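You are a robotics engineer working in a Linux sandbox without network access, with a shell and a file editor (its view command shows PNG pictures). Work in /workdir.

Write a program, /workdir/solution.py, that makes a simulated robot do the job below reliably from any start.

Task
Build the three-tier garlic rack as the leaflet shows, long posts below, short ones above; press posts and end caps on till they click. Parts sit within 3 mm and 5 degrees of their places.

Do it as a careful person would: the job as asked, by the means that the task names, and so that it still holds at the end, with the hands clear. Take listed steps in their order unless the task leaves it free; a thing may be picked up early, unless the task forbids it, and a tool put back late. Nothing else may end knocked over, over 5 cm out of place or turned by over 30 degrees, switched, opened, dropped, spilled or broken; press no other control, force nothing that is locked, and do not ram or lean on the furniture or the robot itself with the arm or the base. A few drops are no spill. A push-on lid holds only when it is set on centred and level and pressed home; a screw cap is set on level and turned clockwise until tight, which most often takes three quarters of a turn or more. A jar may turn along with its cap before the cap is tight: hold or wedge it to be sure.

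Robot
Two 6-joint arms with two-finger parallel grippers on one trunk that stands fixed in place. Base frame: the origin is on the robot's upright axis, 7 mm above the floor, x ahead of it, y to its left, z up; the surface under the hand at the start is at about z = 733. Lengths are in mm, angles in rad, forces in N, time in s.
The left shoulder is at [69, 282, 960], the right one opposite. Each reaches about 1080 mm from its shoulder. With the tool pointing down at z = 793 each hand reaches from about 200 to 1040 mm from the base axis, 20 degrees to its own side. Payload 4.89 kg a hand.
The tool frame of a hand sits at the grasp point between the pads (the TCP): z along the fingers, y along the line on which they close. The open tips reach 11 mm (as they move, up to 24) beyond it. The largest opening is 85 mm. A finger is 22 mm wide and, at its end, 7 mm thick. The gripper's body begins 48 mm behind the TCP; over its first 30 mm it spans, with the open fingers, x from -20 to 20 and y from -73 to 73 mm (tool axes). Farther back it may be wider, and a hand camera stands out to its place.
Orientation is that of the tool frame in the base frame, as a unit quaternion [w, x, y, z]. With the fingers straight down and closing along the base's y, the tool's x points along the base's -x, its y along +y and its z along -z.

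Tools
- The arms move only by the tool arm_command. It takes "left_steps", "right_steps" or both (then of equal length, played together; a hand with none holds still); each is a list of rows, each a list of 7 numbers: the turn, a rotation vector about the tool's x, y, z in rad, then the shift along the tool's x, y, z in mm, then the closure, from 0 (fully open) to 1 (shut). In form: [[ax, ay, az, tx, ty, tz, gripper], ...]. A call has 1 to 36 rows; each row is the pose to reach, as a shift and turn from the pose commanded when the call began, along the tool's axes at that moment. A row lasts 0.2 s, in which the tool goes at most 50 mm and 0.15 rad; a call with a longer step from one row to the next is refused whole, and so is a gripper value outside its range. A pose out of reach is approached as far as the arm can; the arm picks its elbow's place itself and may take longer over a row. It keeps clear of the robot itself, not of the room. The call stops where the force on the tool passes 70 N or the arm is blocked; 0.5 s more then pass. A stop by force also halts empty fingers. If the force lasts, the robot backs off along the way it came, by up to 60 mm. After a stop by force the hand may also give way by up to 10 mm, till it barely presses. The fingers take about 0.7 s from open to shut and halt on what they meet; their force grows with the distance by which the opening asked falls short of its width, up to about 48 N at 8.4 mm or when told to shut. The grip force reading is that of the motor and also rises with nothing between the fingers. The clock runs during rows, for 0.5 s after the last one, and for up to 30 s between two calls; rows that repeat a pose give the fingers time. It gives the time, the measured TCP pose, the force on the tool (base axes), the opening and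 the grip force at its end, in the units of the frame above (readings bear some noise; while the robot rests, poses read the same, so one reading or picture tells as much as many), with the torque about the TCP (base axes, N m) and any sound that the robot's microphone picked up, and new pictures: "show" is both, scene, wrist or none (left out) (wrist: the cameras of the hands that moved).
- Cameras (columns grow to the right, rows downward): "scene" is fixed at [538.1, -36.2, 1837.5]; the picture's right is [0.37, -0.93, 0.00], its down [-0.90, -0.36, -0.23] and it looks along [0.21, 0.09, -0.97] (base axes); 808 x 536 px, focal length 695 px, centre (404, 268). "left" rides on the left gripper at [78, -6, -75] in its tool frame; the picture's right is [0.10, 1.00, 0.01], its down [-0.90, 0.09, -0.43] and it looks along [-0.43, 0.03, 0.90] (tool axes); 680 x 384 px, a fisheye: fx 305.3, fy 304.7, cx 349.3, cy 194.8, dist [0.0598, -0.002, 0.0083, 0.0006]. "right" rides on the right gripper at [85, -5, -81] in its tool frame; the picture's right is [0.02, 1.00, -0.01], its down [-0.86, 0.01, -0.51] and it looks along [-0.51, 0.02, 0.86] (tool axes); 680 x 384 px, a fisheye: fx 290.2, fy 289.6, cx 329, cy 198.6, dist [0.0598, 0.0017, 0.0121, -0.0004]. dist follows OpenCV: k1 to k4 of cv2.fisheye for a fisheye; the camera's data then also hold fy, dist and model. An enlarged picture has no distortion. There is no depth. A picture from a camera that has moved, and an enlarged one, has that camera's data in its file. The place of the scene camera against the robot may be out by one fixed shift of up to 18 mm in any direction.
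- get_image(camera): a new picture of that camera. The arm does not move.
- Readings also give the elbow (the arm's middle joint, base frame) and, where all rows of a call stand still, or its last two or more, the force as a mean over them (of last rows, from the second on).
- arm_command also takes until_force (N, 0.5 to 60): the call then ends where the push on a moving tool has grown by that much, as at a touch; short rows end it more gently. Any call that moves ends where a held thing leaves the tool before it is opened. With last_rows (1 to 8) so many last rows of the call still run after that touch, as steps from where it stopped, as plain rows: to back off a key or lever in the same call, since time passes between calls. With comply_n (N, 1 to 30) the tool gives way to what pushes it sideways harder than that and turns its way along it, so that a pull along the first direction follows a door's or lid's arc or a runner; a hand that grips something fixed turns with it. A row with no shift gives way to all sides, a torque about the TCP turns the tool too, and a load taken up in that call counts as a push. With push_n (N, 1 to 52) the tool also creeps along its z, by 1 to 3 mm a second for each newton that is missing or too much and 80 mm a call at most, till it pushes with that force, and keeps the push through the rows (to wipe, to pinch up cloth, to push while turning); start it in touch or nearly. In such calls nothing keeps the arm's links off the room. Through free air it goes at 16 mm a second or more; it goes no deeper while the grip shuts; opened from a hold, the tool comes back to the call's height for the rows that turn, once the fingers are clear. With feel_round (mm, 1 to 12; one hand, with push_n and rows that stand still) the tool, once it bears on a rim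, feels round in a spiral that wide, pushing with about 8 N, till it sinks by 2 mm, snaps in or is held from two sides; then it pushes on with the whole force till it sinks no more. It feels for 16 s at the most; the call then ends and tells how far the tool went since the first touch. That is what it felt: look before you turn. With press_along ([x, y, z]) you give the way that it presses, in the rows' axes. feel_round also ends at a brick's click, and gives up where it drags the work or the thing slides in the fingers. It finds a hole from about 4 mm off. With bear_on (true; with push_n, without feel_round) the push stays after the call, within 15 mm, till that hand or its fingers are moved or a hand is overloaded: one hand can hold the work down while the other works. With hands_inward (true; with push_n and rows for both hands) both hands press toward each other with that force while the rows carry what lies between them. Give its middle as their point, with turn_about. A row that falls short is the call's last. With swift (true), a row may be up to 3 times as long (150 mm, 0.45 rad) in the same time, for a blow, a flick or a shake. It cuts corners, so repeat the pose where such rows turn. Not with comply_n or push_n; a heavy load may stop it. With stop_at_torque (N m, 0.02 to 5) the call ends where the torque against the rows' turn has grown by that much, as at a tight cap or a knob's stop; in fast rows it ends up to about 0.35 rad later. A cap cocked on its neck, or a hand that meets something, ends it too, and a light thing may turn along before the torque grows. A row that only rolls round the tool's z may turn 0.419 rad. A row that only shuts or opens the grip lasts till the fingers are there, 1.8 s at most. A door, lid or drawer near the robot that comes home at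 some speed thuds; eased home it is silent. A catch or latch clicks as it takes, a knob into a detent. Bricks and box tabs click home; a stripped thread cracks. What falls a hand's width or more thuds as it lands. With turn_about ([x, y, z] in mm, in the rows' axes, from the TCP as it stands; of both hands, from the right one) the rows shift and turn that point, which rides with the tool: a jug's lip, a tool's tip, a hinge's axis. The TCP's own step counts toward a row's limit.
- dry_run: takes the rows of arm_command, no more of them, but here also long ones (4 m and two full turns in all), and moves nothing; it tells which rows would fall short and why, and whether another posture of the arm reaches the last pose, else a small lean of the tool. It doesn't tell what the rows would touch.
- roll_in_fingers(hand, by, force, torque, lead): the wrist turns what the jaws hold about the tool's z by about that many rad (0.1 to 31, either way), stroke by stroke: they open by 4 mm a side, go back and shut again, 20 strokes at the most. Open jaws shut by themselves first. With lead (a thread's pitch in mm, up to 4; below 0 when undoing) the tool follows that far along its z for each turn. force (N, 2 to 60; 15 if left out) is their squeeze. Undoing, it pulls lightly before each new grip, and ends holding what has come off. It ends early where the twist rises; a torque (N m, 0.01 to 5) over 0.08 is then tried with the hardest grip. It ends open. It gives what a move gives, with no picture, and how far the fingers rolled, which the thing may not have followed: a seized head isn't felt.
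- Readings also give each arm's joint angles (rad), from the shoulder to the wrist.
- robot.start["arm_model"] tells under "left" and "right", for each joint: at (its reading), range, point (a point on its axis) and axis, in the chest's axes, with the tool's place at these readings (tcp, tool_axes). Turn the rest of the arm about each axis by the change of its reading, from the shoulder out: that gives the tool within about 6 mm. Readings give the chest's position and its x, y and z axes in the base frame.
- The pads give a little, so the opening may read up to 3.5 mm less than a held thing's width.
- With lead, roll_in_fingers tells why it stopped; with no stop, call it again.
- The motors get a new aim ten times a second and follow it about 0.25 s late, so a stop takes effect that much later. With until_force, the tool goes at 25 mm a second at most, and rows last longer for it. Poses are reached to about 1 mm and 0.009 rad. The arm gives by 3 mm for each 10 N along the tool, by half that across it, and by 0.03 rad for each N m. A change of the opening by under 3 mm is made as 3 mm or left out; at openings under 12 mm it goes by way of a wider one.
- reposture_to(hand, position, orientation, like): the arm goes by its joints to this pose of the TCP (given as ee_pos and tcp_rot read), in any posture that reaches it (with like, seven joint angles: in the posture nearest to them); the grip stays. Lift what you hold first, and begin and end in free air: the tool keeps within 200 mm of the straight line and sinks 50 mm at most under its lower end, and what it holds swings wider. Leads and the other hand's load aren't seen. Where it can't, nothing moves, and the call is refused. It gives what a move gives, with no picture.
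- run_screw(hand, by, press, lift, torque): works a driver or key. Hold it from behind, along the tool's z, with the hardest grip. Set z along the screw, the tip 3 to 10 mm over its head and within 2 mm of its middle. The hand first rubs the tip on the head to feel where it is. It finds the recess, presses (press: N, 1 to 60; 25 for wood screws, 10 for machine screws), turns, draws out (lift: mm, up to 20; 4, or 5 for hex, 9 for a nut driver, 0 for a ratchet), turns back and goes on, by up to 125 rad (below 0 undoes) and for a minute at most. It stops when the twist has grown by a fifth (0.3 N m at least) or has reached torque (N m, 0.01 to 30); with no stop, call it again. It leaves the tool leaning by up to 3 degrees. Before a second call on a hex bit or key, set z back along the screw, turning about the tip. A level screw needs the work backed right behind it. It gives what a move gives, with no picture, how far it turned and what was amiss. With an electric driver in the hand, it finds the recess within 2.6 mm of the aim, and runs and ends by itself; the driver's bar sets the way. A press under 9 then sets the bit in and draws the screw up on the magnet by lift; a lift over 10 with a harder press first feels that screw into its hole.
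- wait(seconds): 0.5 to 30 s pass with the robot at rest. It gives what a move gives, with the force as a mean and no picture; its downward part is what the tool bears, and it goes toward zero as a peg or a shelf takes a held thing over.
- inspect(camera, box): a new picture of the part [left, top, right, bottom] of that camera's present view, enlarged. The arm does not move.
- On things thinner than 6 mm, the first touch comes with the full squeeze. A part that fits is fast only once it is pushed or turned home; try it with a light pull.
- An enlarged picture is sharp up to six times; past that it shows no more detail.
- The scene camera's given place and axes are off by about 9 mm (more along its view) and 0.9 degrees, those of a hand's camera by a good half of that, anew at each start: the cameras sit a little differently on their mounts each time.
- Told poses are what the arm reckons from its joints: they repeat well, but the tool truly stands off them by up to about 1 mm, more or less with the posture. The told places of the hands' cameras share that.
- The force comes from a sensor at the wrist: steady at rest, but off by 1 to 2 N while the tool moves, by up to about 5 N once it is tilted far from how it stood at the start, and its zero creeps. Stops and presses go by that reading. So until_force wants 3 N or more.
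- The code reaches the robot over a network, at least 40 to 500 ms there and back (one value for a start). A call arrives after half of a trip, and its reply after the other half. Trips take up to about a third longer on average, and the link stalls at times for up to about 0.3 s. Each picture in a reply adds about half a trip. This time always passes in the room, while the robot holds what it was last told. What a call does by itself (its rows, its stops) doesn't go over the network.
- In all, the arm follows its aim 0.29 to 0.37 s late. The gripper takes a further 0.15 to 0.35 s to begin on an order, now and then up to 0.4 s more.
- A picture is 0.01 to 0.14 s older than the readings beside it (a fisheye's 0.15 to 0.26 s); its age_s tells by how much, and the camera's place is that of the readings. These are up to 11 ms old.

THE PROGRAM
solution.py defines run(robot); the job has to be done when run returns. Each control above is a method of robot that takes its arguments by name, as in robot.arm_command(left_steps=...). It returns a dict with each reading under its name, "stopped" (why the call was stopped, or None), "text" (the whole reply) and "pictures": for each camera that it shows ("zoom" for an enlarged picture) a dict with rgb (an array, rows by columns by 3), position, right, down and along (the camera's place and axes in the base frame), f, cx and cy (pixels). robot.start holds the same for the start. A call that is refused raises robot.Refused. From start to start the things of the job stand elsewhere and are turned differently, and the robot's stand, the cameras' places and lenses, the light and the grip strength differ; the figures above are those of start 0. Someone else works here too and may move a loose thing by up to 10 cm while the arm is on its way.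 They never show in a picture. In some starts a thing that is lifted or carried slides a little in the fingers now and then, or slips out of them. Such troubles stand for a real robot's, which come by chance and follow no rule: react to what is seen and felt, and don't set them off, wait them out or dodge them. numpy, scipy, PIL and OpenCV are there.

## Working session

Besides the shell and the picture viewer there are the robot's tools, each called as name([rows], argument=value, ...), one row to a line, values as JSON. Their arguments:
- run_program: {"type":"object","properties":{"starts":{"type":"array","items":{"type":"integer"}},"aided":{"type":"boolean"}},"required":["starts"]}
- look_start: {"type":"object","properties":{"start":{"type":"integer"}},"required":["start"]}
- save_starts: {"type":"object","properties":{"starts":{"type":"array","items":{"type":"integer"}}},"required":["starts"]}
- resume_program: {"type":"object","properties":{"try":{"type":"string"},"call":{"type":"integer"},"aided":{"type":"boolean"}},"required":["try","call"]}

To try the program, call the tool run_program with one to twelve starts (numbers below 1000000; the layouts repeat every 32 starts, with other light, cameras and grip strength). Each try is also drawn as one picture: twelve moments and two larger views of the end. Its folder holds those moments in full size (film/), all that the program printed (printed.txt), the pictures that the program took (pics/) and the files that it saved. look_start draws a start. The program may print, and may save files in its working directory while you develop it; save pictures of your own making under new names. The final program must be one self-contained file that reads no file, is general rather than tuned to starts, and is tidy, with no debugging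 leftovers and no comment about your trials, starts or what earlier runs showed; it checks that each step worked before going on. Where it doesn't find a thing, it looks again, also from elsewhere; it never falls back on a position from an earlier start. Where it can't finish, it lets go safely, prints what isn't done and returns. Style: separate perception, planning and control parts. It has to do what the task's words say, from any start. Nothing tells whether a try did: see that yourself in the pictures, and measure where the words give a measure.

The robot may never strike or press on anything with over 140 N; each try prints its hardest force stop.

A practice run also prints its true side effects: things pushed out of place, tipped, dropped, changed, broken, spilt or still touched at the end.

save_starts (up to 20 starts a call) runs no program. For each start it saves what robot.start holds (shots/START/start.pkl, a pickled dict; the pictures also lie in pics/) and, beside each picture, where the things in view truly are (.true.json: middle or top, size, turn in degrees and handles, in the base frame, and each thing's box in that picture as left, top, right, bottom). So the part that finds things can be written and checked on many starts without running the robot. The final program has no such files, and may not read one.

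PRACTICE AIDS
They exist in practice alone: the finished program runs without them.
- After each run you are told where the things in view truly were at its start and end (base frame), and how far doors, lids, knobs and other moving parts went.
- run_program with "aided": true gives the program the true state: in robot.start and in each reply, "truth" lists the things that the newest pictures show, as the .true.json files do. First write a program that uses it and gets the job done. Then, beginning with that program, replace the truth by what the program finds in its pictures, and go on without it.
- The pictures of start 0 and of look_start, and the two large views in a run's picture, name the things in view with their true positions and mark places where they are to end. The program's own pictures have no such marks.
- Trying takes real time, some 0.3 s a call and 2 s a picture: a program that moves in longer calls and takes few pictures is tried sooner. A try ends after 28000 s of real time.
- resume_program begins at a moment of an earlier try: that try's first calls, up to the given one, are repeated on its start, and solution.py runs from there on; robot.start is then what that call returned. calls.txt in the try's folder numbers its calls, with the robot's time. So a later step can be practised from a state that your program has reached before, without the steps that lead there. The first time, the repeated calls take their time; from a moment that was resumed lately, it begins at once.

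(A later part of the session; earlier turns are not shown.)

run_program(starts=[193,197,199,204,209,226,227,234,236,237], aided=true)

```text
start 193: the program ran to its end; ended at 824 s after 310 calls; force stops 0; side effects: none; picture: runs/020_start193/film.png
truly, at the start (base frame, mm): green basket middle [805.0, -31.0, 776.0], turned -172.0 degrees; red basket middle [724.0, -348.0, 776.0], turned 90.0 degrees; yellow basket middle [738.0, 395.0, 776.0], turned 32.0 degrees; long post middle [760.0, 161.0, 798.0], turned -10.0 degrees; long post middle [843.0, -184.0, 798.0], turned -37.0 degrees; long post middle [922.0, 94.0, 798.0], turned 22.0 degrees; long post middle [733.0, -209.0, 798.0], turned 18.0 degrees; short post middle [603.0, -190.0, 785.0], turned -17.0 degrees; short post middle [756.0, -180.0, 785.0], turned 1.0 degrees; short post middle [702.0, 149.0, 785.0], turned -19.0 degrees; short post middle [667.0, 129.0, 785.0], turned 3.0 degrees; end cap middle [636.0, 52.0, 760.0], turned 78.0 degrees; end cap middle [611.0, 3.0, 760.0], turned 69.0 degrees; end cap middle [615.0, -60.0, 760.0], turned -32.0 degrees; end cap middle [614.0, -111.0, 760.0], turned -21.0 degrees; leaflet middle [970.0, 352.0, 876.0], turned -93.0 degrees
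truly, at the end (base frame, mm): green basket middle [806.0, -29.0, 776.0], turned -172.0 degrees; red basket middle [806.0, -29.0, 904.0], turned -172.0 degrees; yellow basket middle [807.0, -29.0, 1008.0], turned 8.0 degrees; long post middle [896.0, -78.0, 840.0], turned -31.0 degrees; long post middle [715.0, 19.0, 840.0], turned -14.0 degrees; long post middle [879.0, 42.0, 840.0], turned -29.0 degrees; long post middle [732.0, -101.0, 840.0], turned -4.0 degrees; short post middle [897.0, -77.0, 956.0], turned -177.0 degrees; short post middle [879.0, 43.0, 956.0], turned -7.0 degrees; short post middle [733.0, -101.0, 956.0], turned 140.0 degrees; short post middle [715.0, 19.0, 956.0], turned -4.0 degrees; end cap middle [898.0, -77.0, 1035.0], turned 85.0 degrees; end cap middle [716.0, 19.0, 1035.0], turned 63.0 degrees; end cap middle [880.0, 43.0, 1035.0], turned 73.0 degrees; end cap middle [733.0, -101.0, 1035.0], turned 17.0 degrees
Looking again: the red basket slipped out of the fingers.
Looking again: the short post slipped out of the fingers.
Looking again: the short post slipped out of the fingers.
Looking again: the cap slipped out of the fingers.
The rack is built.

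start 197: the program ran to its end; ended at 1086 s after 310 calls; force stops 0; side effects: rack short1 was dropped, not set down; picture: runs/020_start197/film.png
truly, at the start (base frame, mm): green basket middle [837.0, -14.0, 771.0], turned -125.0 degrees; yellow basket middle [732.0, 317.0, 771.0], turned -102.0 degrees; red basket middle [964.0, -367.0, 771.0], turned 60.0 degrees; long post middle [747.0, -166.0, 793.0], turned 11.0 degrees; long post middle [903.0, -158.0, 793.0], turned -14.0 degrees; long post middle [712.0, 169.0, 793.0], turned -12.0 degrees; long post middle [676.0, -174.0, 793.0], turned -5.0 degrees; short post middle [806.0, -204.0, 780.0], turned -31.0 degrees; short post middle [645.0, 132.0, 780.0], turned 7.0 degrees; short post middle [773.0, 109.0, 780.0], turned -3.0 degrees; short post middle [832.0, 170.0, 780.0], turned -29.0 degrees; end cap middle [682.0, 85.0, 756.0], turned 144.0 degrees; end cap middle [662.0, 16.0, 756.0], turned 138.0 degrees; end cap middle [680.0, -31.0, 756.0], turned -8.0 degrees; end cap middle [656.0, -91.0, 756.0], turned -13.0 degrees
truly, at the end (base frame, mm): green basket middle [1062.0, -16.0, 840.0], turned 23.0 degrees; yellow basket middle [893.0, -84.0, 840.0], turned -169.0 degrees; red basket middle [964.0, -367.0, 771.0], turned 60.0 degrees; long post middle [1024.0, -97.0, 922.0], turned -69.0 degrees; long post middle [1028.0, -96.0, 756.0], turned -67.0 degrees; long post middle [981.0, 16.0, 756.0], turned -67.0 degrees; long post middle [977.0, 14.0, 922.0], turned -68.0 degrees; short post middle [793.0, -203.0, 755.0], turned -81.0 degrees; short post middle [647.0, 130.0, 780.0], turned 14.0 degrees; short post middle [872.0, -160.0, 923.0], turned -65.0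 degrees; short post middle [825.0, 184.0, 780.0], turned -37.0 degrees; end cap middle [682.0, 85.0, 756.0], turned 144.0 degrees; end cap middle [662.0, 16.0, 756.0], turned 138.0 degrees; end cap middle [680.0, -31.0, 756.0], turned -8.0 degrees; end cap middle [656.0, -91.0, 756.0], turned -13.0 degrees
Looking again: the right hand didn't get there (out of reach).
Looking again: the rack isn't where it was.
Looking again: the short post slipped out of the fingers.
Looking again: the rack isn't where it was.
Looking again: the rack isn't where it was.
Looking again: the short post slipped out of the fingers.
Looking again: the rack isn't where it was.
Looking again: the rack isn't where it was.
Not done: a short post isn't on; a short post isn't on; a short post isn't on; a red basket isn't on; a cap isn't on; a cap isn't on; a cap isn't on; a cap isn't on.

start 199: the program ran to its end; ended at 1115 s after 396 calls; force stops 0; side effects: none; picture: runs/020_start199/film.png
truly, at the start (base frame, mm): green basket middle [853.0, -41.0, 765.0], turned -62.0 degrees; red basket middle [898.0, -422.0, 765.0], turned -96.0 degrees; yellow basket middle [910.0, 362.0, 765.0], turned -53.0 degrees; long post middle [839.0, 193.0, 787.0], turned 29.0 degrees; long post middle [779.0, -175.0, 787.0], turned -18.0 degrees; long post middle [684.0, -158.0, 787.0], turned -21.0 degrees; long post middle [877.0, -198.0, 787.0], turned -58.0 degrees; short post middle [713.0, 210.0, 774.0], turned -12.0 degrees; short post middle [736.0, -205.0, 774.0], turned -16.0 degrees; short post middle [984.0, 145.0, 774.0], turned 3.0 degrees; short post middle [761.0, 187.0, 774.0], turned -7.0 degrees; end cap middle [702.0, 87.0, 748.0], turned 112.0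 degrees; end cap middle [708.0, 36.0, 748.0], turned 178.0 degrees; end cap middle [702.0, -33.0, 748.0], turned -143.0 degrees; end cap middle [677.0, -64.0, 748.0], turned -10.0 degrees
truly, at the end (base frame, mm): green basket middle [857.0, -41.0, 765.0], turned -62.0 degrees; red basket middle [858.0, -41.0, 898.0], turned -62.0 degrees; yellow basket middle [858.0, -41.0, 1005.0], turned -62.0 degrees; long post middle [761.0, 5.0, 831.0], turned 12.0 degrees; long post middle [953.0, -87.0, 831.0], turned -128.0 degrees; long post middle [872.0, 64.0, 831.0], turned -8.0 degrees; long post middle [842.0, -147.0, 831.0], turned -44.0 degrees; short post middle [954.0, -87.0, 952.0], turned -15.0 degrees; short post middle [843.0, -147.0, 952.0], turned -3.0 degrees; short post middle [761.0, 5.0, 952.0], turned 139.0 degrees; short post middle [872.0, 65.0, 952.0], turned -179.0 degrees; end cap middle [762.0, 5.0, 1033.0], turned 110.0 degrees; end cap middle [873.0, 65.0, 1033.0], turned -123.0 degrees; end cap middle [955.0, -87.0, 1033.0], turned -145.0 degrees; end cap middle [844.0, -147.0, 1033.0], turned 47.0 degrees
Looking again: the long post slipped out of the fingers.
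Looking again: the long post doesn't sit where it was put.
Looking again: the short post slipped out of the fingers.
Looking again: the short post slipped out of the fingers.
Looking again: the short post slipped out of the fingers.
Looking again: the short post slipped out of the fingers.
Looking again: the short post slipped out of the fingers.
The rack is built.

start 204: the program ran to its end; ended at 1076 s after 367 calls; force stops 0; side effects: none; picture: runs/020_start204/film.png
truly, at the start (base frame, mm): green basket middle [911.0, -4.0, 763.0], turned -114.0 degrees; yellow basket middle [765.0, 353.0, 763.0], turned -84.0 degrees; red basket middle [856.0, -365.0, 763.0], turned -112.0 degrees; long post middle [747.0, -155.0, 783.0], turned 32.0 degrees; long post middle [846.0, 175.0, 783.0], turned -45.0 degrees; long post middle [793.0, -190.0, 783.0], turned 49.0 degrees; long post middle [766.0, 125.0, 783.0], turned -23.0 degrees; short post middle [756.0, 186.0, 771.0], turned 14.0 degrees; short post middle [772.0, -12.0, 771.0], turned 4.0 degrees; short post middle [851.0, -159.0, 747.0], turned 126.0 degrees; short post middle [1067.0, -119.0, 747.0], turned -171.0 degrees; end cap middle [711.0, 106.0, 748.0], turned -73.0 degrees; end cap middle [694.0, 44.0, 748.0], turned -6.0 degrees; end cap middle [730.0, -4.0, 748.0], turned 7.0 degrees; end cap middle [702.0, -144.0, 748.0], turned 18.0 degrees
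truly, at the end (base frame, mm): green basket middle [913.0, -7.0, 763.0], turned -114.0 degrees; yellow basket middle [913.0, -7.0, 881.0], turned -114.0 degrees; red basket middle [914.0, -6.0, 976.0], turned -114.0 degrees; long post middle [995.0, 40.0, 822.0], turned 37.0 degrees; long post middle [893.0, 86.0, 822.0], turned -105.0 degrees; long post middle [830.0, -53.0, 822.0], turned 173.0 degrees; long post middle [932.0, -100.0, 822.0], turned 88.0 degrees; short post middle [894.0, 86.0, 929.0], turned 19.0 degrees; short post middle [831.0, -53.0, 929.0], turned 10.0 degrees; short post middle [933.0, -99.0, 929.0], turned 111.0 degrees; short post middle [996.0, 40.0, 929.0], turned 156.0 degrees; end cap middle [894.0, 86.0, 1001.0], turned -112.0 degrees; end cap middle [933.0, -99.0, 1001.0], turned -30.0 degrees; end cap middle [831.0, -53.0, 1001.0], turned 14.0 degrees; end cap middle [996.0, 40.0, 1001.0], turned 10.0 degrees
Looking again: the long post slipped out of the fingers.
Looking again: the long post slipped out of the fingers.
Looking again: the long post slipped out of the fingers.
Looking again: the long post slipped out of the fingers.
Looking again: the long post slipped out of the fingers.
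Looking again: the yellow basket slipped out of the fingers.
The rack is built.

start 209: the program ran to its end; ended at 715 s after 296 calls; force stops 0; side effects: none; picture: runs/020_start209/film.png
truly, at the start (base frame, mm): green basket middle [922.0, -91.0, 770.0], turned 1.0 degrees; red basket middle [851.0, -433.0, 770.0], turned -175.0 degrees; yellow basket middle [881.0, 187.0, 770.0], turned 169.0 degrees; long post middle [722.0, 99.0, 792.0], turned 25.0 degrees; long post middle [785.0, -214.0, 792.0], turned -41.0 degrees; long post middle [745.0, -182.0, 792.0], turned 23.0 degrees; long post middle [951.0, 68.0, 792.0], turned -36.0 degrees; short post middle [791.0, 21.0, 779.0], turned -24.0 degrees; short post middle [744.0, -269.0, 779.0], turned 37.0 degrees; short post middle [766.0, -71.0, 779.0], turned 0.0 degrees; short post middle [867.0, -293.0, 753.0], turned -45.0 degrees; end cap middle [765.0, 69.0, 754.0], turned 175.0 degrees; end cap middle [756.0, -140.0, 754.0], turned 15.0 degrees; end cap middle [700.0, -164.0, 754.0], turned 140.0 degrees; end cap middle [688.0, -241.0, 754.0], turned 110.0 degrees
truly, at the end (base frame, mm): green basket middle [900.0, -150.0, 770.0], turned -90.0 degrees; red basket middle [901.0, -150.0, 899.0], turned -90.0 degrees; yellow basket middle [901.0, -150.0, 1002.0], turned 90.0 degrees; long post middle [961.0, -67.0, 834.0], turned 11.0 degrees; long post middle [840.0, -234.0, 834.0], turned -41.0 degrees; long post middle [962.0, -233.0, 834.0], turned 39.0 degrees; long post middle [839.0, -68.0, 834.0], turned -33.0 degrees; short post middle [840.0, -233.0, 950.0], turned -39.0 degrees; short post middle [840.0, -67.0, 950.0], turned 52.0 degrees; short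 post middle [961.0, -233.0, 950.0], turned -15.0 degrees; short post middle [961.0, -68.0, 950.0], turned 135.0 degrees; end cap middle [962.0, -67.0, 1029.0], turned 172.0 degrees; end cap middle [961.0, -233.0, 1029.0], turned 27.0 degrees; end cap middle [840.0, -233.0, 1029.0], turned 170.0 degrees; end cap middle [841.0, -67.0, 1029.0], turned 154.0 degrees
Looking again: the short post slipped out of the fingers.
Looking again: the fingers didn't close on the cap.
Looking again: the cap slipped out of the fingers.
The rack is built.

start 226: the program ran to its end; ended at 1581 s after 442 calls; force stops 0; side effects: rack long1 on the floor; rack long3 on the floor; rack long3 was dropped, not set down; picture: runs/020_start226/film.png
truly, at the start (base frame, mm): green basket middle [867.0, 77.0, 759.0], turned 138.0 degrees; yellow basket middle [1043.0, -276.0, 759.0], turned 178.0 degrees; red basket middle [731.0, 456.0, 759.0], turned 92.0 degrees; long post middle [711.0, 183.0, 781.0], turned -17.0 degrees; long post middle [860.0, -121.0, 781.0], turned 47.0 degrees; long post middle [855.0, 273.0, 781.0], turned -10.0 degrees; long post middle [796.0, -94.0, 781.0], turned 34.0 degrees; short post middle [699.0, -85.0, 768.0], turned 2.0 degrees; short post middle [756.0, 227.0, 768.0], turned 46.0 degrees; short post middle [793.0, 253.0, 768.0], turned -30.0 degrees; short post middle [977.0, -109.0, 741.0], turned -163.0 degrees; end cap middle [683.0, 125.0, 742.0], turned 28.0 degrees; end cap middle [684.0, 51.0, 742.0], turned 23.0 degrees; end cap middle [707.0, -7.0, 742.0], turned 30.0 degrees; end cap middle [727.0, -47.0, 742.0], turned -2.0 degrees
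truly, at the end (base frame, mm): green basket middle [860.0, 56.0, 759.0], turned 131.0 degrees; yellow basket middle [1043.0, -276.0, 759.0], turned 178.0 degrees; red basket middle [731.0, 456.0, 759.0], turned 92.0 degrees; long post middle [852.0, 164.0, 826.0], turned -21.0 degrees; long post middle [453.0, 95.0, 1.0], turned 62.0 degrees; long post middle [868.0, -52.0, 826.0], turned 106.0 degrees; long post middle [476.0, -527.0, 1.0], turned 93.0 degrees; short post middle [699.0, -85.0, 768.0], turned 2.0 degrees; short post middle [756.0, 227.0, 768.0], turned 46.0 degrees; short post middle [793.0, 253.0, 768.0], turned -30.0 degrees; short post middle [977.0, -109.0, 741.0], turned -163.0 degrees; end cap middle [683.0, 125.0, 742.0], turned 28.0 degrees; end cap middle [684.0, 51.0, 742.0], turned 23.0 degrees; end cap middle [707.0, -7.0, 742.0], turned 30.0 degrees; end cap middle [727.0, -47.0, 742.0], turned -2.0 degrees
Looking again: the long post slipped out of the fingers.
Looking again: the long post slipped out of the fingers.
Looking again: the long post slipped out of the fingers.
Looking again: no way is found to go on.
Looking again: no way is found to go on.
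Looking again: no way is found to go on.
Looking again: no way is found to go on.
Looking again: no way is found to go on.
Looking again: no way is found to go on.
Looking again: no way is found to go on.
Looking again: no way is found to go on.
Not done: a long post isn't on; a long post isn't on; a yellow basket isn't on; a short post isn't on; a short post isn't on; a short post isn't on; a short post isn't on; a red basket isn't on; a cap isn't on; a cap isn't on; a cap isn't on; a cap isn't on.

start 227: the program ran to its end; ended at 1006 s after 339 calls; force stops 0; side effects: none; picture: runs/020_start227/film.png
truly, at the start (base frame, mm): green basket middle [990.0, 90.0, 763.0], turned 42.0 degrees; yellow basket middle [857.0, -235.0, 763.0], turned -84.0 degrees; red basket middle [817.0, 521.0, 763.0], turned -129.0 degrees; long post middle [769.0, -48.0, 786.0], turned 4.0 degrees; long post middle [848.0, 18.0, 786.0], turned -17.0 degrees; long post middle [830.0, 233.0, 786.0], turned -9.0 degrees; long post middle [896.0, 274.0, 786.0], turned 0.0 degrees; short post middle [806.0, 67.0, 773.0], turned -16.0 degrees; short post middle [889.0, 322.0, 773.0], turned 28.0 degrees; short post middle [778.0, 131.0, 773.0], turned -17.0 degrees; short post middle [822.0, -87.0, 773.0], turned -1.0 degrees; end cap middle [748.0, 214.0, 747.0], turned 2.0 degrees; end cap middle [713.0, 86.0, 747.0], turned 97.0 degrees; end cap middle [742.0, 38.0, 747.0], turned -133.0 degrees; end cap middle [736.0, -9.0, 747.0], turned -151.0 degrees
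truly, at the end (base frame, mm): green basket middle [876.0, 149.0, 763.0], turned -30.0 degrees; yellow basket middle [877.0, 149.0, 898.0], turned 150.0 degrees; red basket middle [877.0, 148.0, 1007.0], turned 150.0 degrees; long post middle [832.0, 248.0, 831.0], turned 34.0 degrees; long post middle [983.0, 161.0, 831.0], turned -17.0 degrees; long post middle [920.0, 51.0, 831.0], turned -53.0 degrees; long post middle [769.0, 137.0, 831.0], turned 19.0 degrees; short post middle [921.0, 50.0, 952.0], turned -52.0 degrees; short post middle [833.0, 247.0, 952.0], turned 29.0 degrees; short post middle [984.0, 161.0, 952.0], turned -69.0 degrees; short post middle [769.0, 136.0, 952.0], turned 14.0 degrees; end cap middle [921.0, 50.0, 1035.0], turned 123.0 degrees; end cap middle [984.0, 160.0, 1035.0], turned 111.0 degrees; end cap middle [833.0, 247.0, 1035.0], turned -148.0 degrees; end cap middle [770.0, 136.0, 1035.0], turned -105.0 degrees
Looking again: the short post slipped out of the fingers.
Looking again: the green basket slipped out of the fingers.
Looking again: the green basket slipped out of the fingers.
Looking again: the cap slipped out of the fingers.
The rack is built.

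start 234: the program ran to its end; ended at 2142 s after 655 calls; force stops 0; side effects: rack cap0 on the floor; picture: runs/020_start234/film.png
truly, at the start (base frame, mm): green basket middle [882.0, -53.0, 756.0], turned 176.0 degrees; red basket middle [858.0, 306.0, 756.0], turned -70.0 degrees; yellow basket middle [795.0, -319.0, 756.0], turned 176.0 degrees; long post middle [828.0, 93.0, 776.0], turned -4.0 degrees; long post middle [835.0, -153.0, 776.0], turned -18.0 degrees; long post middle [941.0, 150.0, 776.0], turned -49.0 degrees; long post middle [693.0, -195.0, 776.0], turned -56.0 degrees; short post middle [676.0, -115.0, 764.0], turned 3.0 degrees; short post middle [800.0, 174.0, 764.0], turned 4.0 degrees; short post middle [985.0, -141.0, 764.0], turned -1.0 degrees; short post middle [855.0, 69.0, 764.0], turned -5.0 degrees; end cap middle [725.0, 133.0, 741.0], turned -24.0 degrees; end cap middle [704.0, 7.0, 741.0], turned 32.0 degrees; end cap middle [798.0, -197.0, 741.0], turned -95.0 degrees; end cap middle [730.0, -136.0, 741.0], turned 49.0 degrees
truly, at the end (base frame, mm): green basket middle [886.0, -52.0, 756.0], turned 175.0 degrees; red basket middle [887.0, -53.0, 875.0], turned -5.0 degrees; yellow basket middle [887.0, -53.0, 971.0], turned 175.0 degrees; long post middle [814.0, 11.0, 815.0], turned 7.0 degrees; long post middle [958.0, -115.0, 815.0], turned -23.0 degrees; long post middle [968.0, -3.0, 815.0], turned -54.0 degrees; long post middle [804.0, -102.0, 815.0], turned -173.0 degrees; short post middle [805.0, -102.0, 923.0], turned -2.0 degrees; short post middle [815.0, 10.0, 923.0], turned -38.0 degrees; short post middle [958.0, -115.0, 923.0], turned -66.0 degrees; short post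 middle [968.0, -3.0, 923.0], turned 65.0 degrees; end cap middle [308.0, 157.0, 1.0], turned -73.0 degrees; end cap middle [815.0, 10.0, 996.0], turned 17.0 degrees; end cap middle [806.0, -102.0, 996.0], turned -68.0 degrees; end cap middle [969.0, -4.0, 996.0], turned 35.0 degrees
Looking again: the long post slipped out of the fingers.
Looking again: the short post slipped out of the fingers.
Looking again: the short post slipped out of the fingers.
Looking again: the cap slipped out of the fingers.
Looking again: the fingers didn't close on the cap.
Looking again: no way is found to go on.
Looking again: no way is found to go on.
Looking again: no way is found to go on.
Looking again: no way is found to go on.
Looking again: no way is found to go on.
Looking again: no way is found to go on.
Looking again: no way is found to go on.
Looking again: no way is found to go on.
Not done: a cap isn't on.

start 236: the program ran to its end; ended at 960 s after 343 calls; force stops 0; side effects: none; picture: runs/020_start236/film.png
truly, at the start (base frame, mm): green basket middle [911.0, -4.0, 763.0], turned -114.0 degrees; yellow basket middle [765.0, 353.0, 763.0], turned -84.0 degrees; red basket middle [856.0, -365.0, 763.0], turned -112.0 degrees; long post middle [747.0, -155.0, 783.0], turned 32.0 degrees; long post middle [846.0, 175.0, 783.0], turned -45.0 degrees; long post middle [793.0, -190.0, 783.0], turned 49.0 degrees; long post middle [766.0, 125.0, 783.0], turned -23.0 degrees; short post middle [756.0, 186.0, 771.0], turned 14.0 degrees; short post middle [772.0, -12.0, 771.0], turned 4.0 degrees; short post middle [851.0, -159.0, 747.0], turned 126.0 degrees; short post middle [1067.0, -119.0, 747.0], turned -171.0 degrees; end cap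 middle [711.0, 106.0, 748.0], turned -73.0 degrees; end cap middle [694.0, 44.0, 748.0], turned -6.0 degrees; end cap middle [730.0, -4.0, 748.0], turned 7.0 degrees; end cap middle [702.0, -144.0, 748.0], turned 18.0 degrees
truly, at the end (base frame, mm): green basket middle [858.0, 92.0, 763.0], turned -114.0 degrees; yellow basket middle [857.0, 93.0, 881.0], turned -114.0 degrees; red basket middle [856.0, -365.0, 763.0], turned -112.0 degrees; long post middle [940.0, 140.0, 822.0], turned 38.0 degrees; long post middle [838.0, 185.0, 822.0], turned -99.0 degrees; long post middle [776.0, 45.0, 822.0], turned 70.0 degrees; long post middle [878.0, 0.0, 822.0], turned -48.0 degrees; short post middle [940.0, 140.0, 929.0], turned -105.0 degrees; short post middle [775.0, 46.0, 929.0], turned 11.0 degrees; short post middle [837.0, 185.0, 929.0], turned 96.0 degrees; short post middle [1069.0, -112.0, 747.0], turned -175.0 degrees; end cap middle [711.0, 106.0, 748.0], turned -73.0 degrees; end cap middle [694.0, 44.0, 748.0], turned -6.0 degrees; end cap middle [730.0, -4.0, 748.0], turned 7.0 degrees; end cap middle [702.0, -144.0, 748.0], turned 18.0 degrees
Looking again: the fingers didn't close on the short post.
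Looking again: the long post slipped out of the fingers.
Looking again: the short post slipped out of the fingers.
Looking again: no way is found to go on.
Looking again: no way is found to go on.
Looking again: no way is found to go on.
Looking again: no way is found to go on.
Looking again: no way is found to go on.
Looking again: no way is found to go on.
Looking again: no way is found to go on.
Looking again: no way is found to go on.
Not done: a short post isn't on; a red basket isn't on; a cap isn't on; a cap isn't on; a cap isn't on; a cap isn't on.

start 237: the program ran to its end; ended at 1197 s after 413 calls; force stops 0; side effects: none; picture: runs/020_start237/film.png
truly, at the start (base frame, mm): green basket middle [975.0, -92.0, 771.0], turned -105.0 degrees; red basket middle [931.0, 336.0, 771.0], turned 114.0 degrees; yellow basket middle [824.0, -366.0, 771.0], turned 59.0 degrees; long post middle [826.0, 184.0, 794.0], turned -8.0 degrees; long post middle [955.0, -241.0, 794.0], turned 35.0 degrees; long post middle [932.0, 188.0, 794.0], turned -8.0 degrees; long post middle [886.0, -243.0, 794.0], turned -1.0 degrees; short post middle [791.0, -167.0, 780.0], turned 15.0 degrees; short post middle [844.0, -164.0, 780.0], turned 23.0 degrees; short post middle [879.0, 75.0, 780.0], turned -3.0 degrees; short post middle [813.0, 103.0, 780.0], turned -33.0 degrees; end cap middle [862.0, -22.0, 754.0], turned 19.0 degrees; end cap middle [818.0, -94.0, 754.0], turned -28.0 degrees; end cap middle [843.0, 56.0, 754.0], turned 18.0 degrees; end cap middle [761.0, -58.0, 754.0], turned -59.0 degrees
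truly, at the end (base frame, mm): green basket middle [926.0, -50.0, 771.0], turned -62.0 degrees; red basket middle [926.0, -51.0, 908.0], turned 118.0 degrees; yellow basket middle [927.0, -51.0, 1019.0], turned 118.0 degrees; long post middle [941.0, 59.0, 840.0], turned 145.0 degrees; long post middle [911.0, -159.0, 840.0], turned 48.0 degrees; long post middle [827.0, -3.0, 840.0], turned -24.0 degrees; long post middle [1026.0, -97.0, 840.0], turned -17.0 degrees; short post middle [911.0, -160.0, 964.0], turned 13.0 degrees; short post middle [1026.0, -98.0, 964.0], turned 21.0 degrees; short post middle [827.0, -4.0, 964.0], turned 50.0 degrees; short post middle [941.0, 58.0, 964.0], turned -149.0 degrees; end cap middle [828.0, -4.0, 1047.0], turned 18.0 degrees; end cap middle [1026.0, -98.0, 1047.0], turned 0.0 degrees; end cap middle [942.0, 58.0, 1047.0], turned 48.0 degrees; end cap middle [912.0, -160.0, 1047.0], turned -89.0 degrees
Looking again: the green basket isn't where it was.
Looking again: the long post slipped out of the fingers.
Looking again: the long post slipped out of the fingers.
Looking again: the short post slipped out of the fingers.
Looking again: the short post slipped out of the fingers.
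Looking again: the short post doesn't sit where it was put.
Looking again: the short post slipped out of the fingers.
The rack is built.
```

```bash
cd /workdir && wc -l src/*.py && python dev/sum.py 020 | head -80
```

```text
   413 src/a_model.py
   289 src/b_fit.py
   235 src/c_find.py
   174 src/d_world.py
   544 src/e_plan.py
   170 src/f_control.py
   279 src/g_job.py
  2104 total
== 020_start193
[79 195] CARRY right red basket [724. -348. 776.] -> [805. -30. 878.] seat lean 0/0 camz 0.0 cost 0.0
  [83 209] DROP red basket at [727. -301. 888.]
  [84 215] cmd r {} [667.7, -313.7, 920.5] F [0.6, -0.2, -1.1] w 0.0 thud
  [84 215] PRINT Looking again: the red basket slipped out of the fingers.
[128 330] CARRY right short post [701. 149. 785.] -> [895. -78. 920.] seat lean 20/20 camz -0.3 cost 0.1
  [132 342] DROP short post at [784. 52. 943.]
  [133 346] cmd r {} [782.9, 50.5, 994.1] F [1.8, -0.9, -1.2] w 0.0 thud
  [133 346] PRINT Looking again: the short post slipped out of the fingers.
  [151 397] refit short post False d [0. 0. 0.] tilt [0. 0. 0.] gap 0.0 sup [0.07 3.4] vs [-165. -22.7 -0.] tilt 0
  [151 397] refit short post False d [0. 0. 0.] tilt [0. 0. 0.] gap 0.0 sup [0.06 3.34] vs [-148.3 -142.8 -0.] tilt 0
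  [151 397] refit short post False d [0. 0. 0.] tilt [0. 0. 0.] gap 0.0 sup [0.03 3.] vs [16. -120. -0.] tilt 0
[151 397] CARRY right short post [602. -190. 785.] -> [732. -100. 921.] seat lean 0/0 camz 0.0 cost 0.0
  [155 420] DROP short post at [699. -122. 931.]
  [156 425] cmd r {} [699.4, -121.5, 982.4] F [1.0, 0.5, -0.7] w 0.0 thud
  [156 425] PRINT Looking again: the short post slipped out of the fingers.
  [173 474] refit short post False d [0. 0. 0.] tilt [0. 0. 0.] gap 0.0 sup [0.07 3.25] vs [-164.9 -22.7 -0.1] tilt 0
  [173 474] refit short post False d [0. 0. 0.] tilt [0. 0. 0.] gap 0.0 sup [0.07 3.32] vs [58.8 7.2 196.9] tilt 90
  [173 474] refit short post False d [0. 0. 0.] tilt [0. 0. 0.] gap 0.0 sup [0.03 3.04] vs [16. -120. -0.1] tilt 0
[231 619] CARRY left cap [615. -60. 760.] -> [877. 43. 1024.] seat lean 20/20 camz -0.3 cost 0.2
  [235 632] DROP cap at [615. -60. 941.]
  [236 636] PRINT Looking again: the cap slipped out of the fingers.
  [252 686] refit cap False d [0. 0. 0.] tilt [0. 0. 0.] gap 0.0 sup [0.08 1.] vs [198.3 33.2 274.5] tilt 0
  [252 686] refit cap False d [0. 0. 0.] tilt [0. 0. 0.] gap 0.0 sup [0.22 1.32] vs [34.2 8.9 274.5] tilt 0
  [252 686] refit cap False d [0. 0. 0.] tilt [0. 0. 0.] gap 0.0 sup [0.13 1.91] vs [118. 9.9 274.5] tilt 0
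  [252 686] refit cap False d [0. 0. 0.] tilt [0. 0. 0.] gap 0.0 sup [0.05 2.71] vs [216. -86.8 274.5] tilt 0
  tips 0 maxF 39 lat 4.6 minF -1
== 020_start197
[107 268] CARRY right short post [808. -203. 780.] -> [843. -116. 916.] seat lean 0/0 camz -0.0 cost 0.0
  [111 279] DROP short post at [843. -116. 948.]
  [113 284] held short post d [-0.5 -1.4 -0.2] tilt [0. 0. 0.] sup [0.16 0.54] vs [8.8 -0.2 21.1] tilt 10
  [116 288] ARRIVE the right hand didn't get there (out of reach) from [842.5 -115.8 998.5] goal [842.85 -113.87 982.41] [-0. -0. -1.] at [843.2 -114.1 989.5] slack 40 roll
  [116 288] PRINT Looking again: the right hand didn't get there (out of reach).
  [136 347] rack False d [0. 0. 0.] rot [0. 0. 0.] sup [0.04 5.3] vs [-51.8 69.3 59.9] tilt 90
  [136 347] refit short post False d [0. 0. 0.] tilt [0. 0. 0.] gap 0.0 sup [0.05 2.65] vs [6.2 -80.2 171.3] tilt 0
  [136 347] refit short post False d [0. 0. 0.] tilt [0. 0. 0.] gap 0.0 sup [0.03 3.77] vs [-125.9 112.4 28.3] tilt 90
  [136 347] refit short post False d [0. 0. 0.] tilt [0. 0. 0.] gap 0.0 sup [0.09 2.89] vs [-26.8 42.8 28.3] tilt 90
[136 347] CARRY left short post [832. 171. 780.] -> [838. 90. 916.] seat lean 0/0 camz -0.0 cost 0.0
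  [145 402] rack False d [0. 0. 0.] rot [0. 0. 0.] sup [0.05 0.63] vs [-51.8 69.3 59.9] tilt 90
  [145 402] PRINT Looking again: the rack isn't where it was.
  [162 455] rack False d [0. 0. 0.] rot [0. 0. 0.] sup [0.03 5.31] vs [-51.8 69.3 59.9] tilt 90
  [162 455] refit short post False d [0. 0. 0.] tilt [0. 0. 0.] gap 0.0 sup [0.06 2.82] vs [0.2 -93.2 171.3] tilt 0
  [162 455] refit short post False d [0. 0. 0.] tilt [0. 0. 0.] gap 0.0 sup [0.02 3.48] vs [-125.9 112.4 28.3] tilt 90
  [162 455] refit short post False d [0. 0. 0.] tilt [0. 0. 0.] gap 0.0 sup [0.1 2.78] vs [-26.8 42.8 28.3] tilt 90
[162 455] CARRY left short post [646. 133. 780.] -> [743. -46. 916.] seat lean 0/0 camz -0.0 cost 0.0
  [168 503] DROP short post at [649. 126. 868.]
  [169 507] cmd l {} [648.5, 125.7, 919.5] F [-1.0, -0.2, 0.3] w 0.0 thud
  [169 507] PRINT Looking again: the short post slipped out of the fingers.
  [185 555] rack False d [0. 0. 0.] rot [0. 0. 0.] sup [0.04 5.27] vs [-51.8 69.3 59.9] tilt 90
  [185 555] refit short post False d [0. 0. 0.] tilt [0. 0. 0.] gap 0.0 sup [0.04 2.53] vs [0.2 -93.2 171.3] tilt 0
  [185 555] refit short post False d [0. 0. 0.] tilt [0. 0. 0.] gap 0.0 sup [0.02 3.45] vs [-125.9 112.4 28.3] tilt 90
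  [185 555] refit short post False d [0. 0. 0.] tilt [0. 0. 0.] gap 0.0 sup [0.08 2.78] vs [-26.8 42.8 28.3] tilt 90
[185 555] CARRY left short post [793. -200. 755.] -> [842. -115. 916.] seat lean 40/50 camz -0.8 cost 0.2
  [196 617] rack False d [0. 0. 0.] rot [0. 0. 0.] sup [0.06 0.4] vs [-52.8 69.3 59.9] tilt 90
  [196 617] PRINT Looking again: the rack isn't where it was.
  [217 687] rack False d [0. 0. 0.] rot [0. 0. 0.] sup [0.03 5.3] vs [-52.8 71.3 59.9] tilt 90
  [217 687] refit short post False d [0. 0. 0.] tilt [0. 0. 0.] gap 0.0 sup [0.04 2.54] vs [0.2 -93.2 171.3] tilt 0
  [217 687] refit short post False d [0. 0. 0.] tilt [0. 0. 0.] gap 0.0 sup [0.04 3.75] vs [-128.9 114.4 28.3] tilt 90
  [217 687] refit short post False d [0. 0. 0.] tilt [0. 0. 0.] gap 0.0 sup [0.15 2.89] vs [-29.8 44.8 28.3] tilt 90
[217 687] CARRY left short post [838. 185. 780.] -> [838. 90. 916.] seat lean 0/0 camz -0.0 cost 0.0
  [226 743] rack False d [0. 0. 0.] rot [0. 0. 0.] sup [0.02 0.71] vs [-52.8 71.3 59.9] tilt 90
  [226 743] PRINT Looking again: the rack isn't where it was.
  [245 801] rack False d [0. 0. 0.] rot [0. 0. 0.] sup [0.03 5.32] vs [-52.8 71.3 59.9] tilt 90
  [245 801] refit short post False d [0. 0. 0.] tilt [0. 0. 0.] gap 0.0 sup [0.06 2.83] vs [0.2 -94.2 171.3] tilt 0
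  [245 801] refit short post False d [0. 0. 0.] tilt [0. 0. 0.] gap 0.0 sup [0.04 3.72] vs [-128.9 114.4 28.3] tilt 90
  [245 801] refit short post False d [0. 0. 0.] tilt [0. 0. 0.] gap 0.0 sup [0.15 2.93] vs [-29.8 44.8 28.3] tilt 90
[245 801] CARRY left short post [838. 186. 780.] -> [838. 90. 916.] seat lean 0/0 camz 0.0 cost 0.0
  [251 851] DROP short post at [838. 186. 865.]
  [252 854] cmd l {} [838.2, 185.7, 915.6] F [-0.1, -0.5, -0.1] w 0.0 thud
  [252 854] PRINT Looking again: the short post slipped out of the fingers.
  [268 902] rack False d [0. 0. 0.] rot [0. 0. 0.] sup [0.03 5.29] vs [-52.8 71.3 59.9] tilt 90
  [268 902] refit short post False d [0. 0. 0.] tilt [0. 0. 0.] gap 0.0 sup [0.09 2.82] vs [0.2 -95.2 171.3] tilt 0
  [268 902] refit short post False d [0. 0. 0.] tilt [0. 0. 0.] gap 0.0 sup [0.03 3.76] vs [-128.9 114.4 28.3] tilt 90
  [268 902] refit short post False d [0. 0. 0.] tilt [0. 0. 0.] gap 0.0 sup [0.14 2.9] vs [-29.8 44.8 28.3] tilt 90
[268 902] CARRY left short post [838. 186. 780.] -> [743. -46. 916.] seat lean 0/0 camz 0.0 cost 0.0
  [279 960] rack False d [0. 0. 0.] rot [0. 0. 0.] sup [0.03 0.57] vs [-52.8 71.3 59.9] tilt 90
  [279 960] PRINT Looking again: the rack isn't where it was.
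  [280 964] cmd l {} [837.6, 186.4, 918.1] F [0.3, -1.1, -0.1] w 0.0 thud STOP16
  [296 1013] rack False d [0. 0. 0.] rot [0. 0. 0.] sup [0.03 5.27] vs [-52.8 71.3 59.9] tilt 90
  [296 1013] refit short post False d [0. 0. 0.] tilt [0. 0. 0.] gap 0.0 sup [0.07 2.82] vs [12.2 -94.2 171.3] tilt 0Traceback (most recent call last):
  File "/workdir/dev/sum.py", line 17, in <module>
    if out: print(sh(c[0]) if 'CARRY' in c[0] else ''); print('\n'.join(out))
                                                        ~~~~~^^^^^^^^^^^^^^^^
BrokenPipeError: [Errno 32] Broken pipe
```

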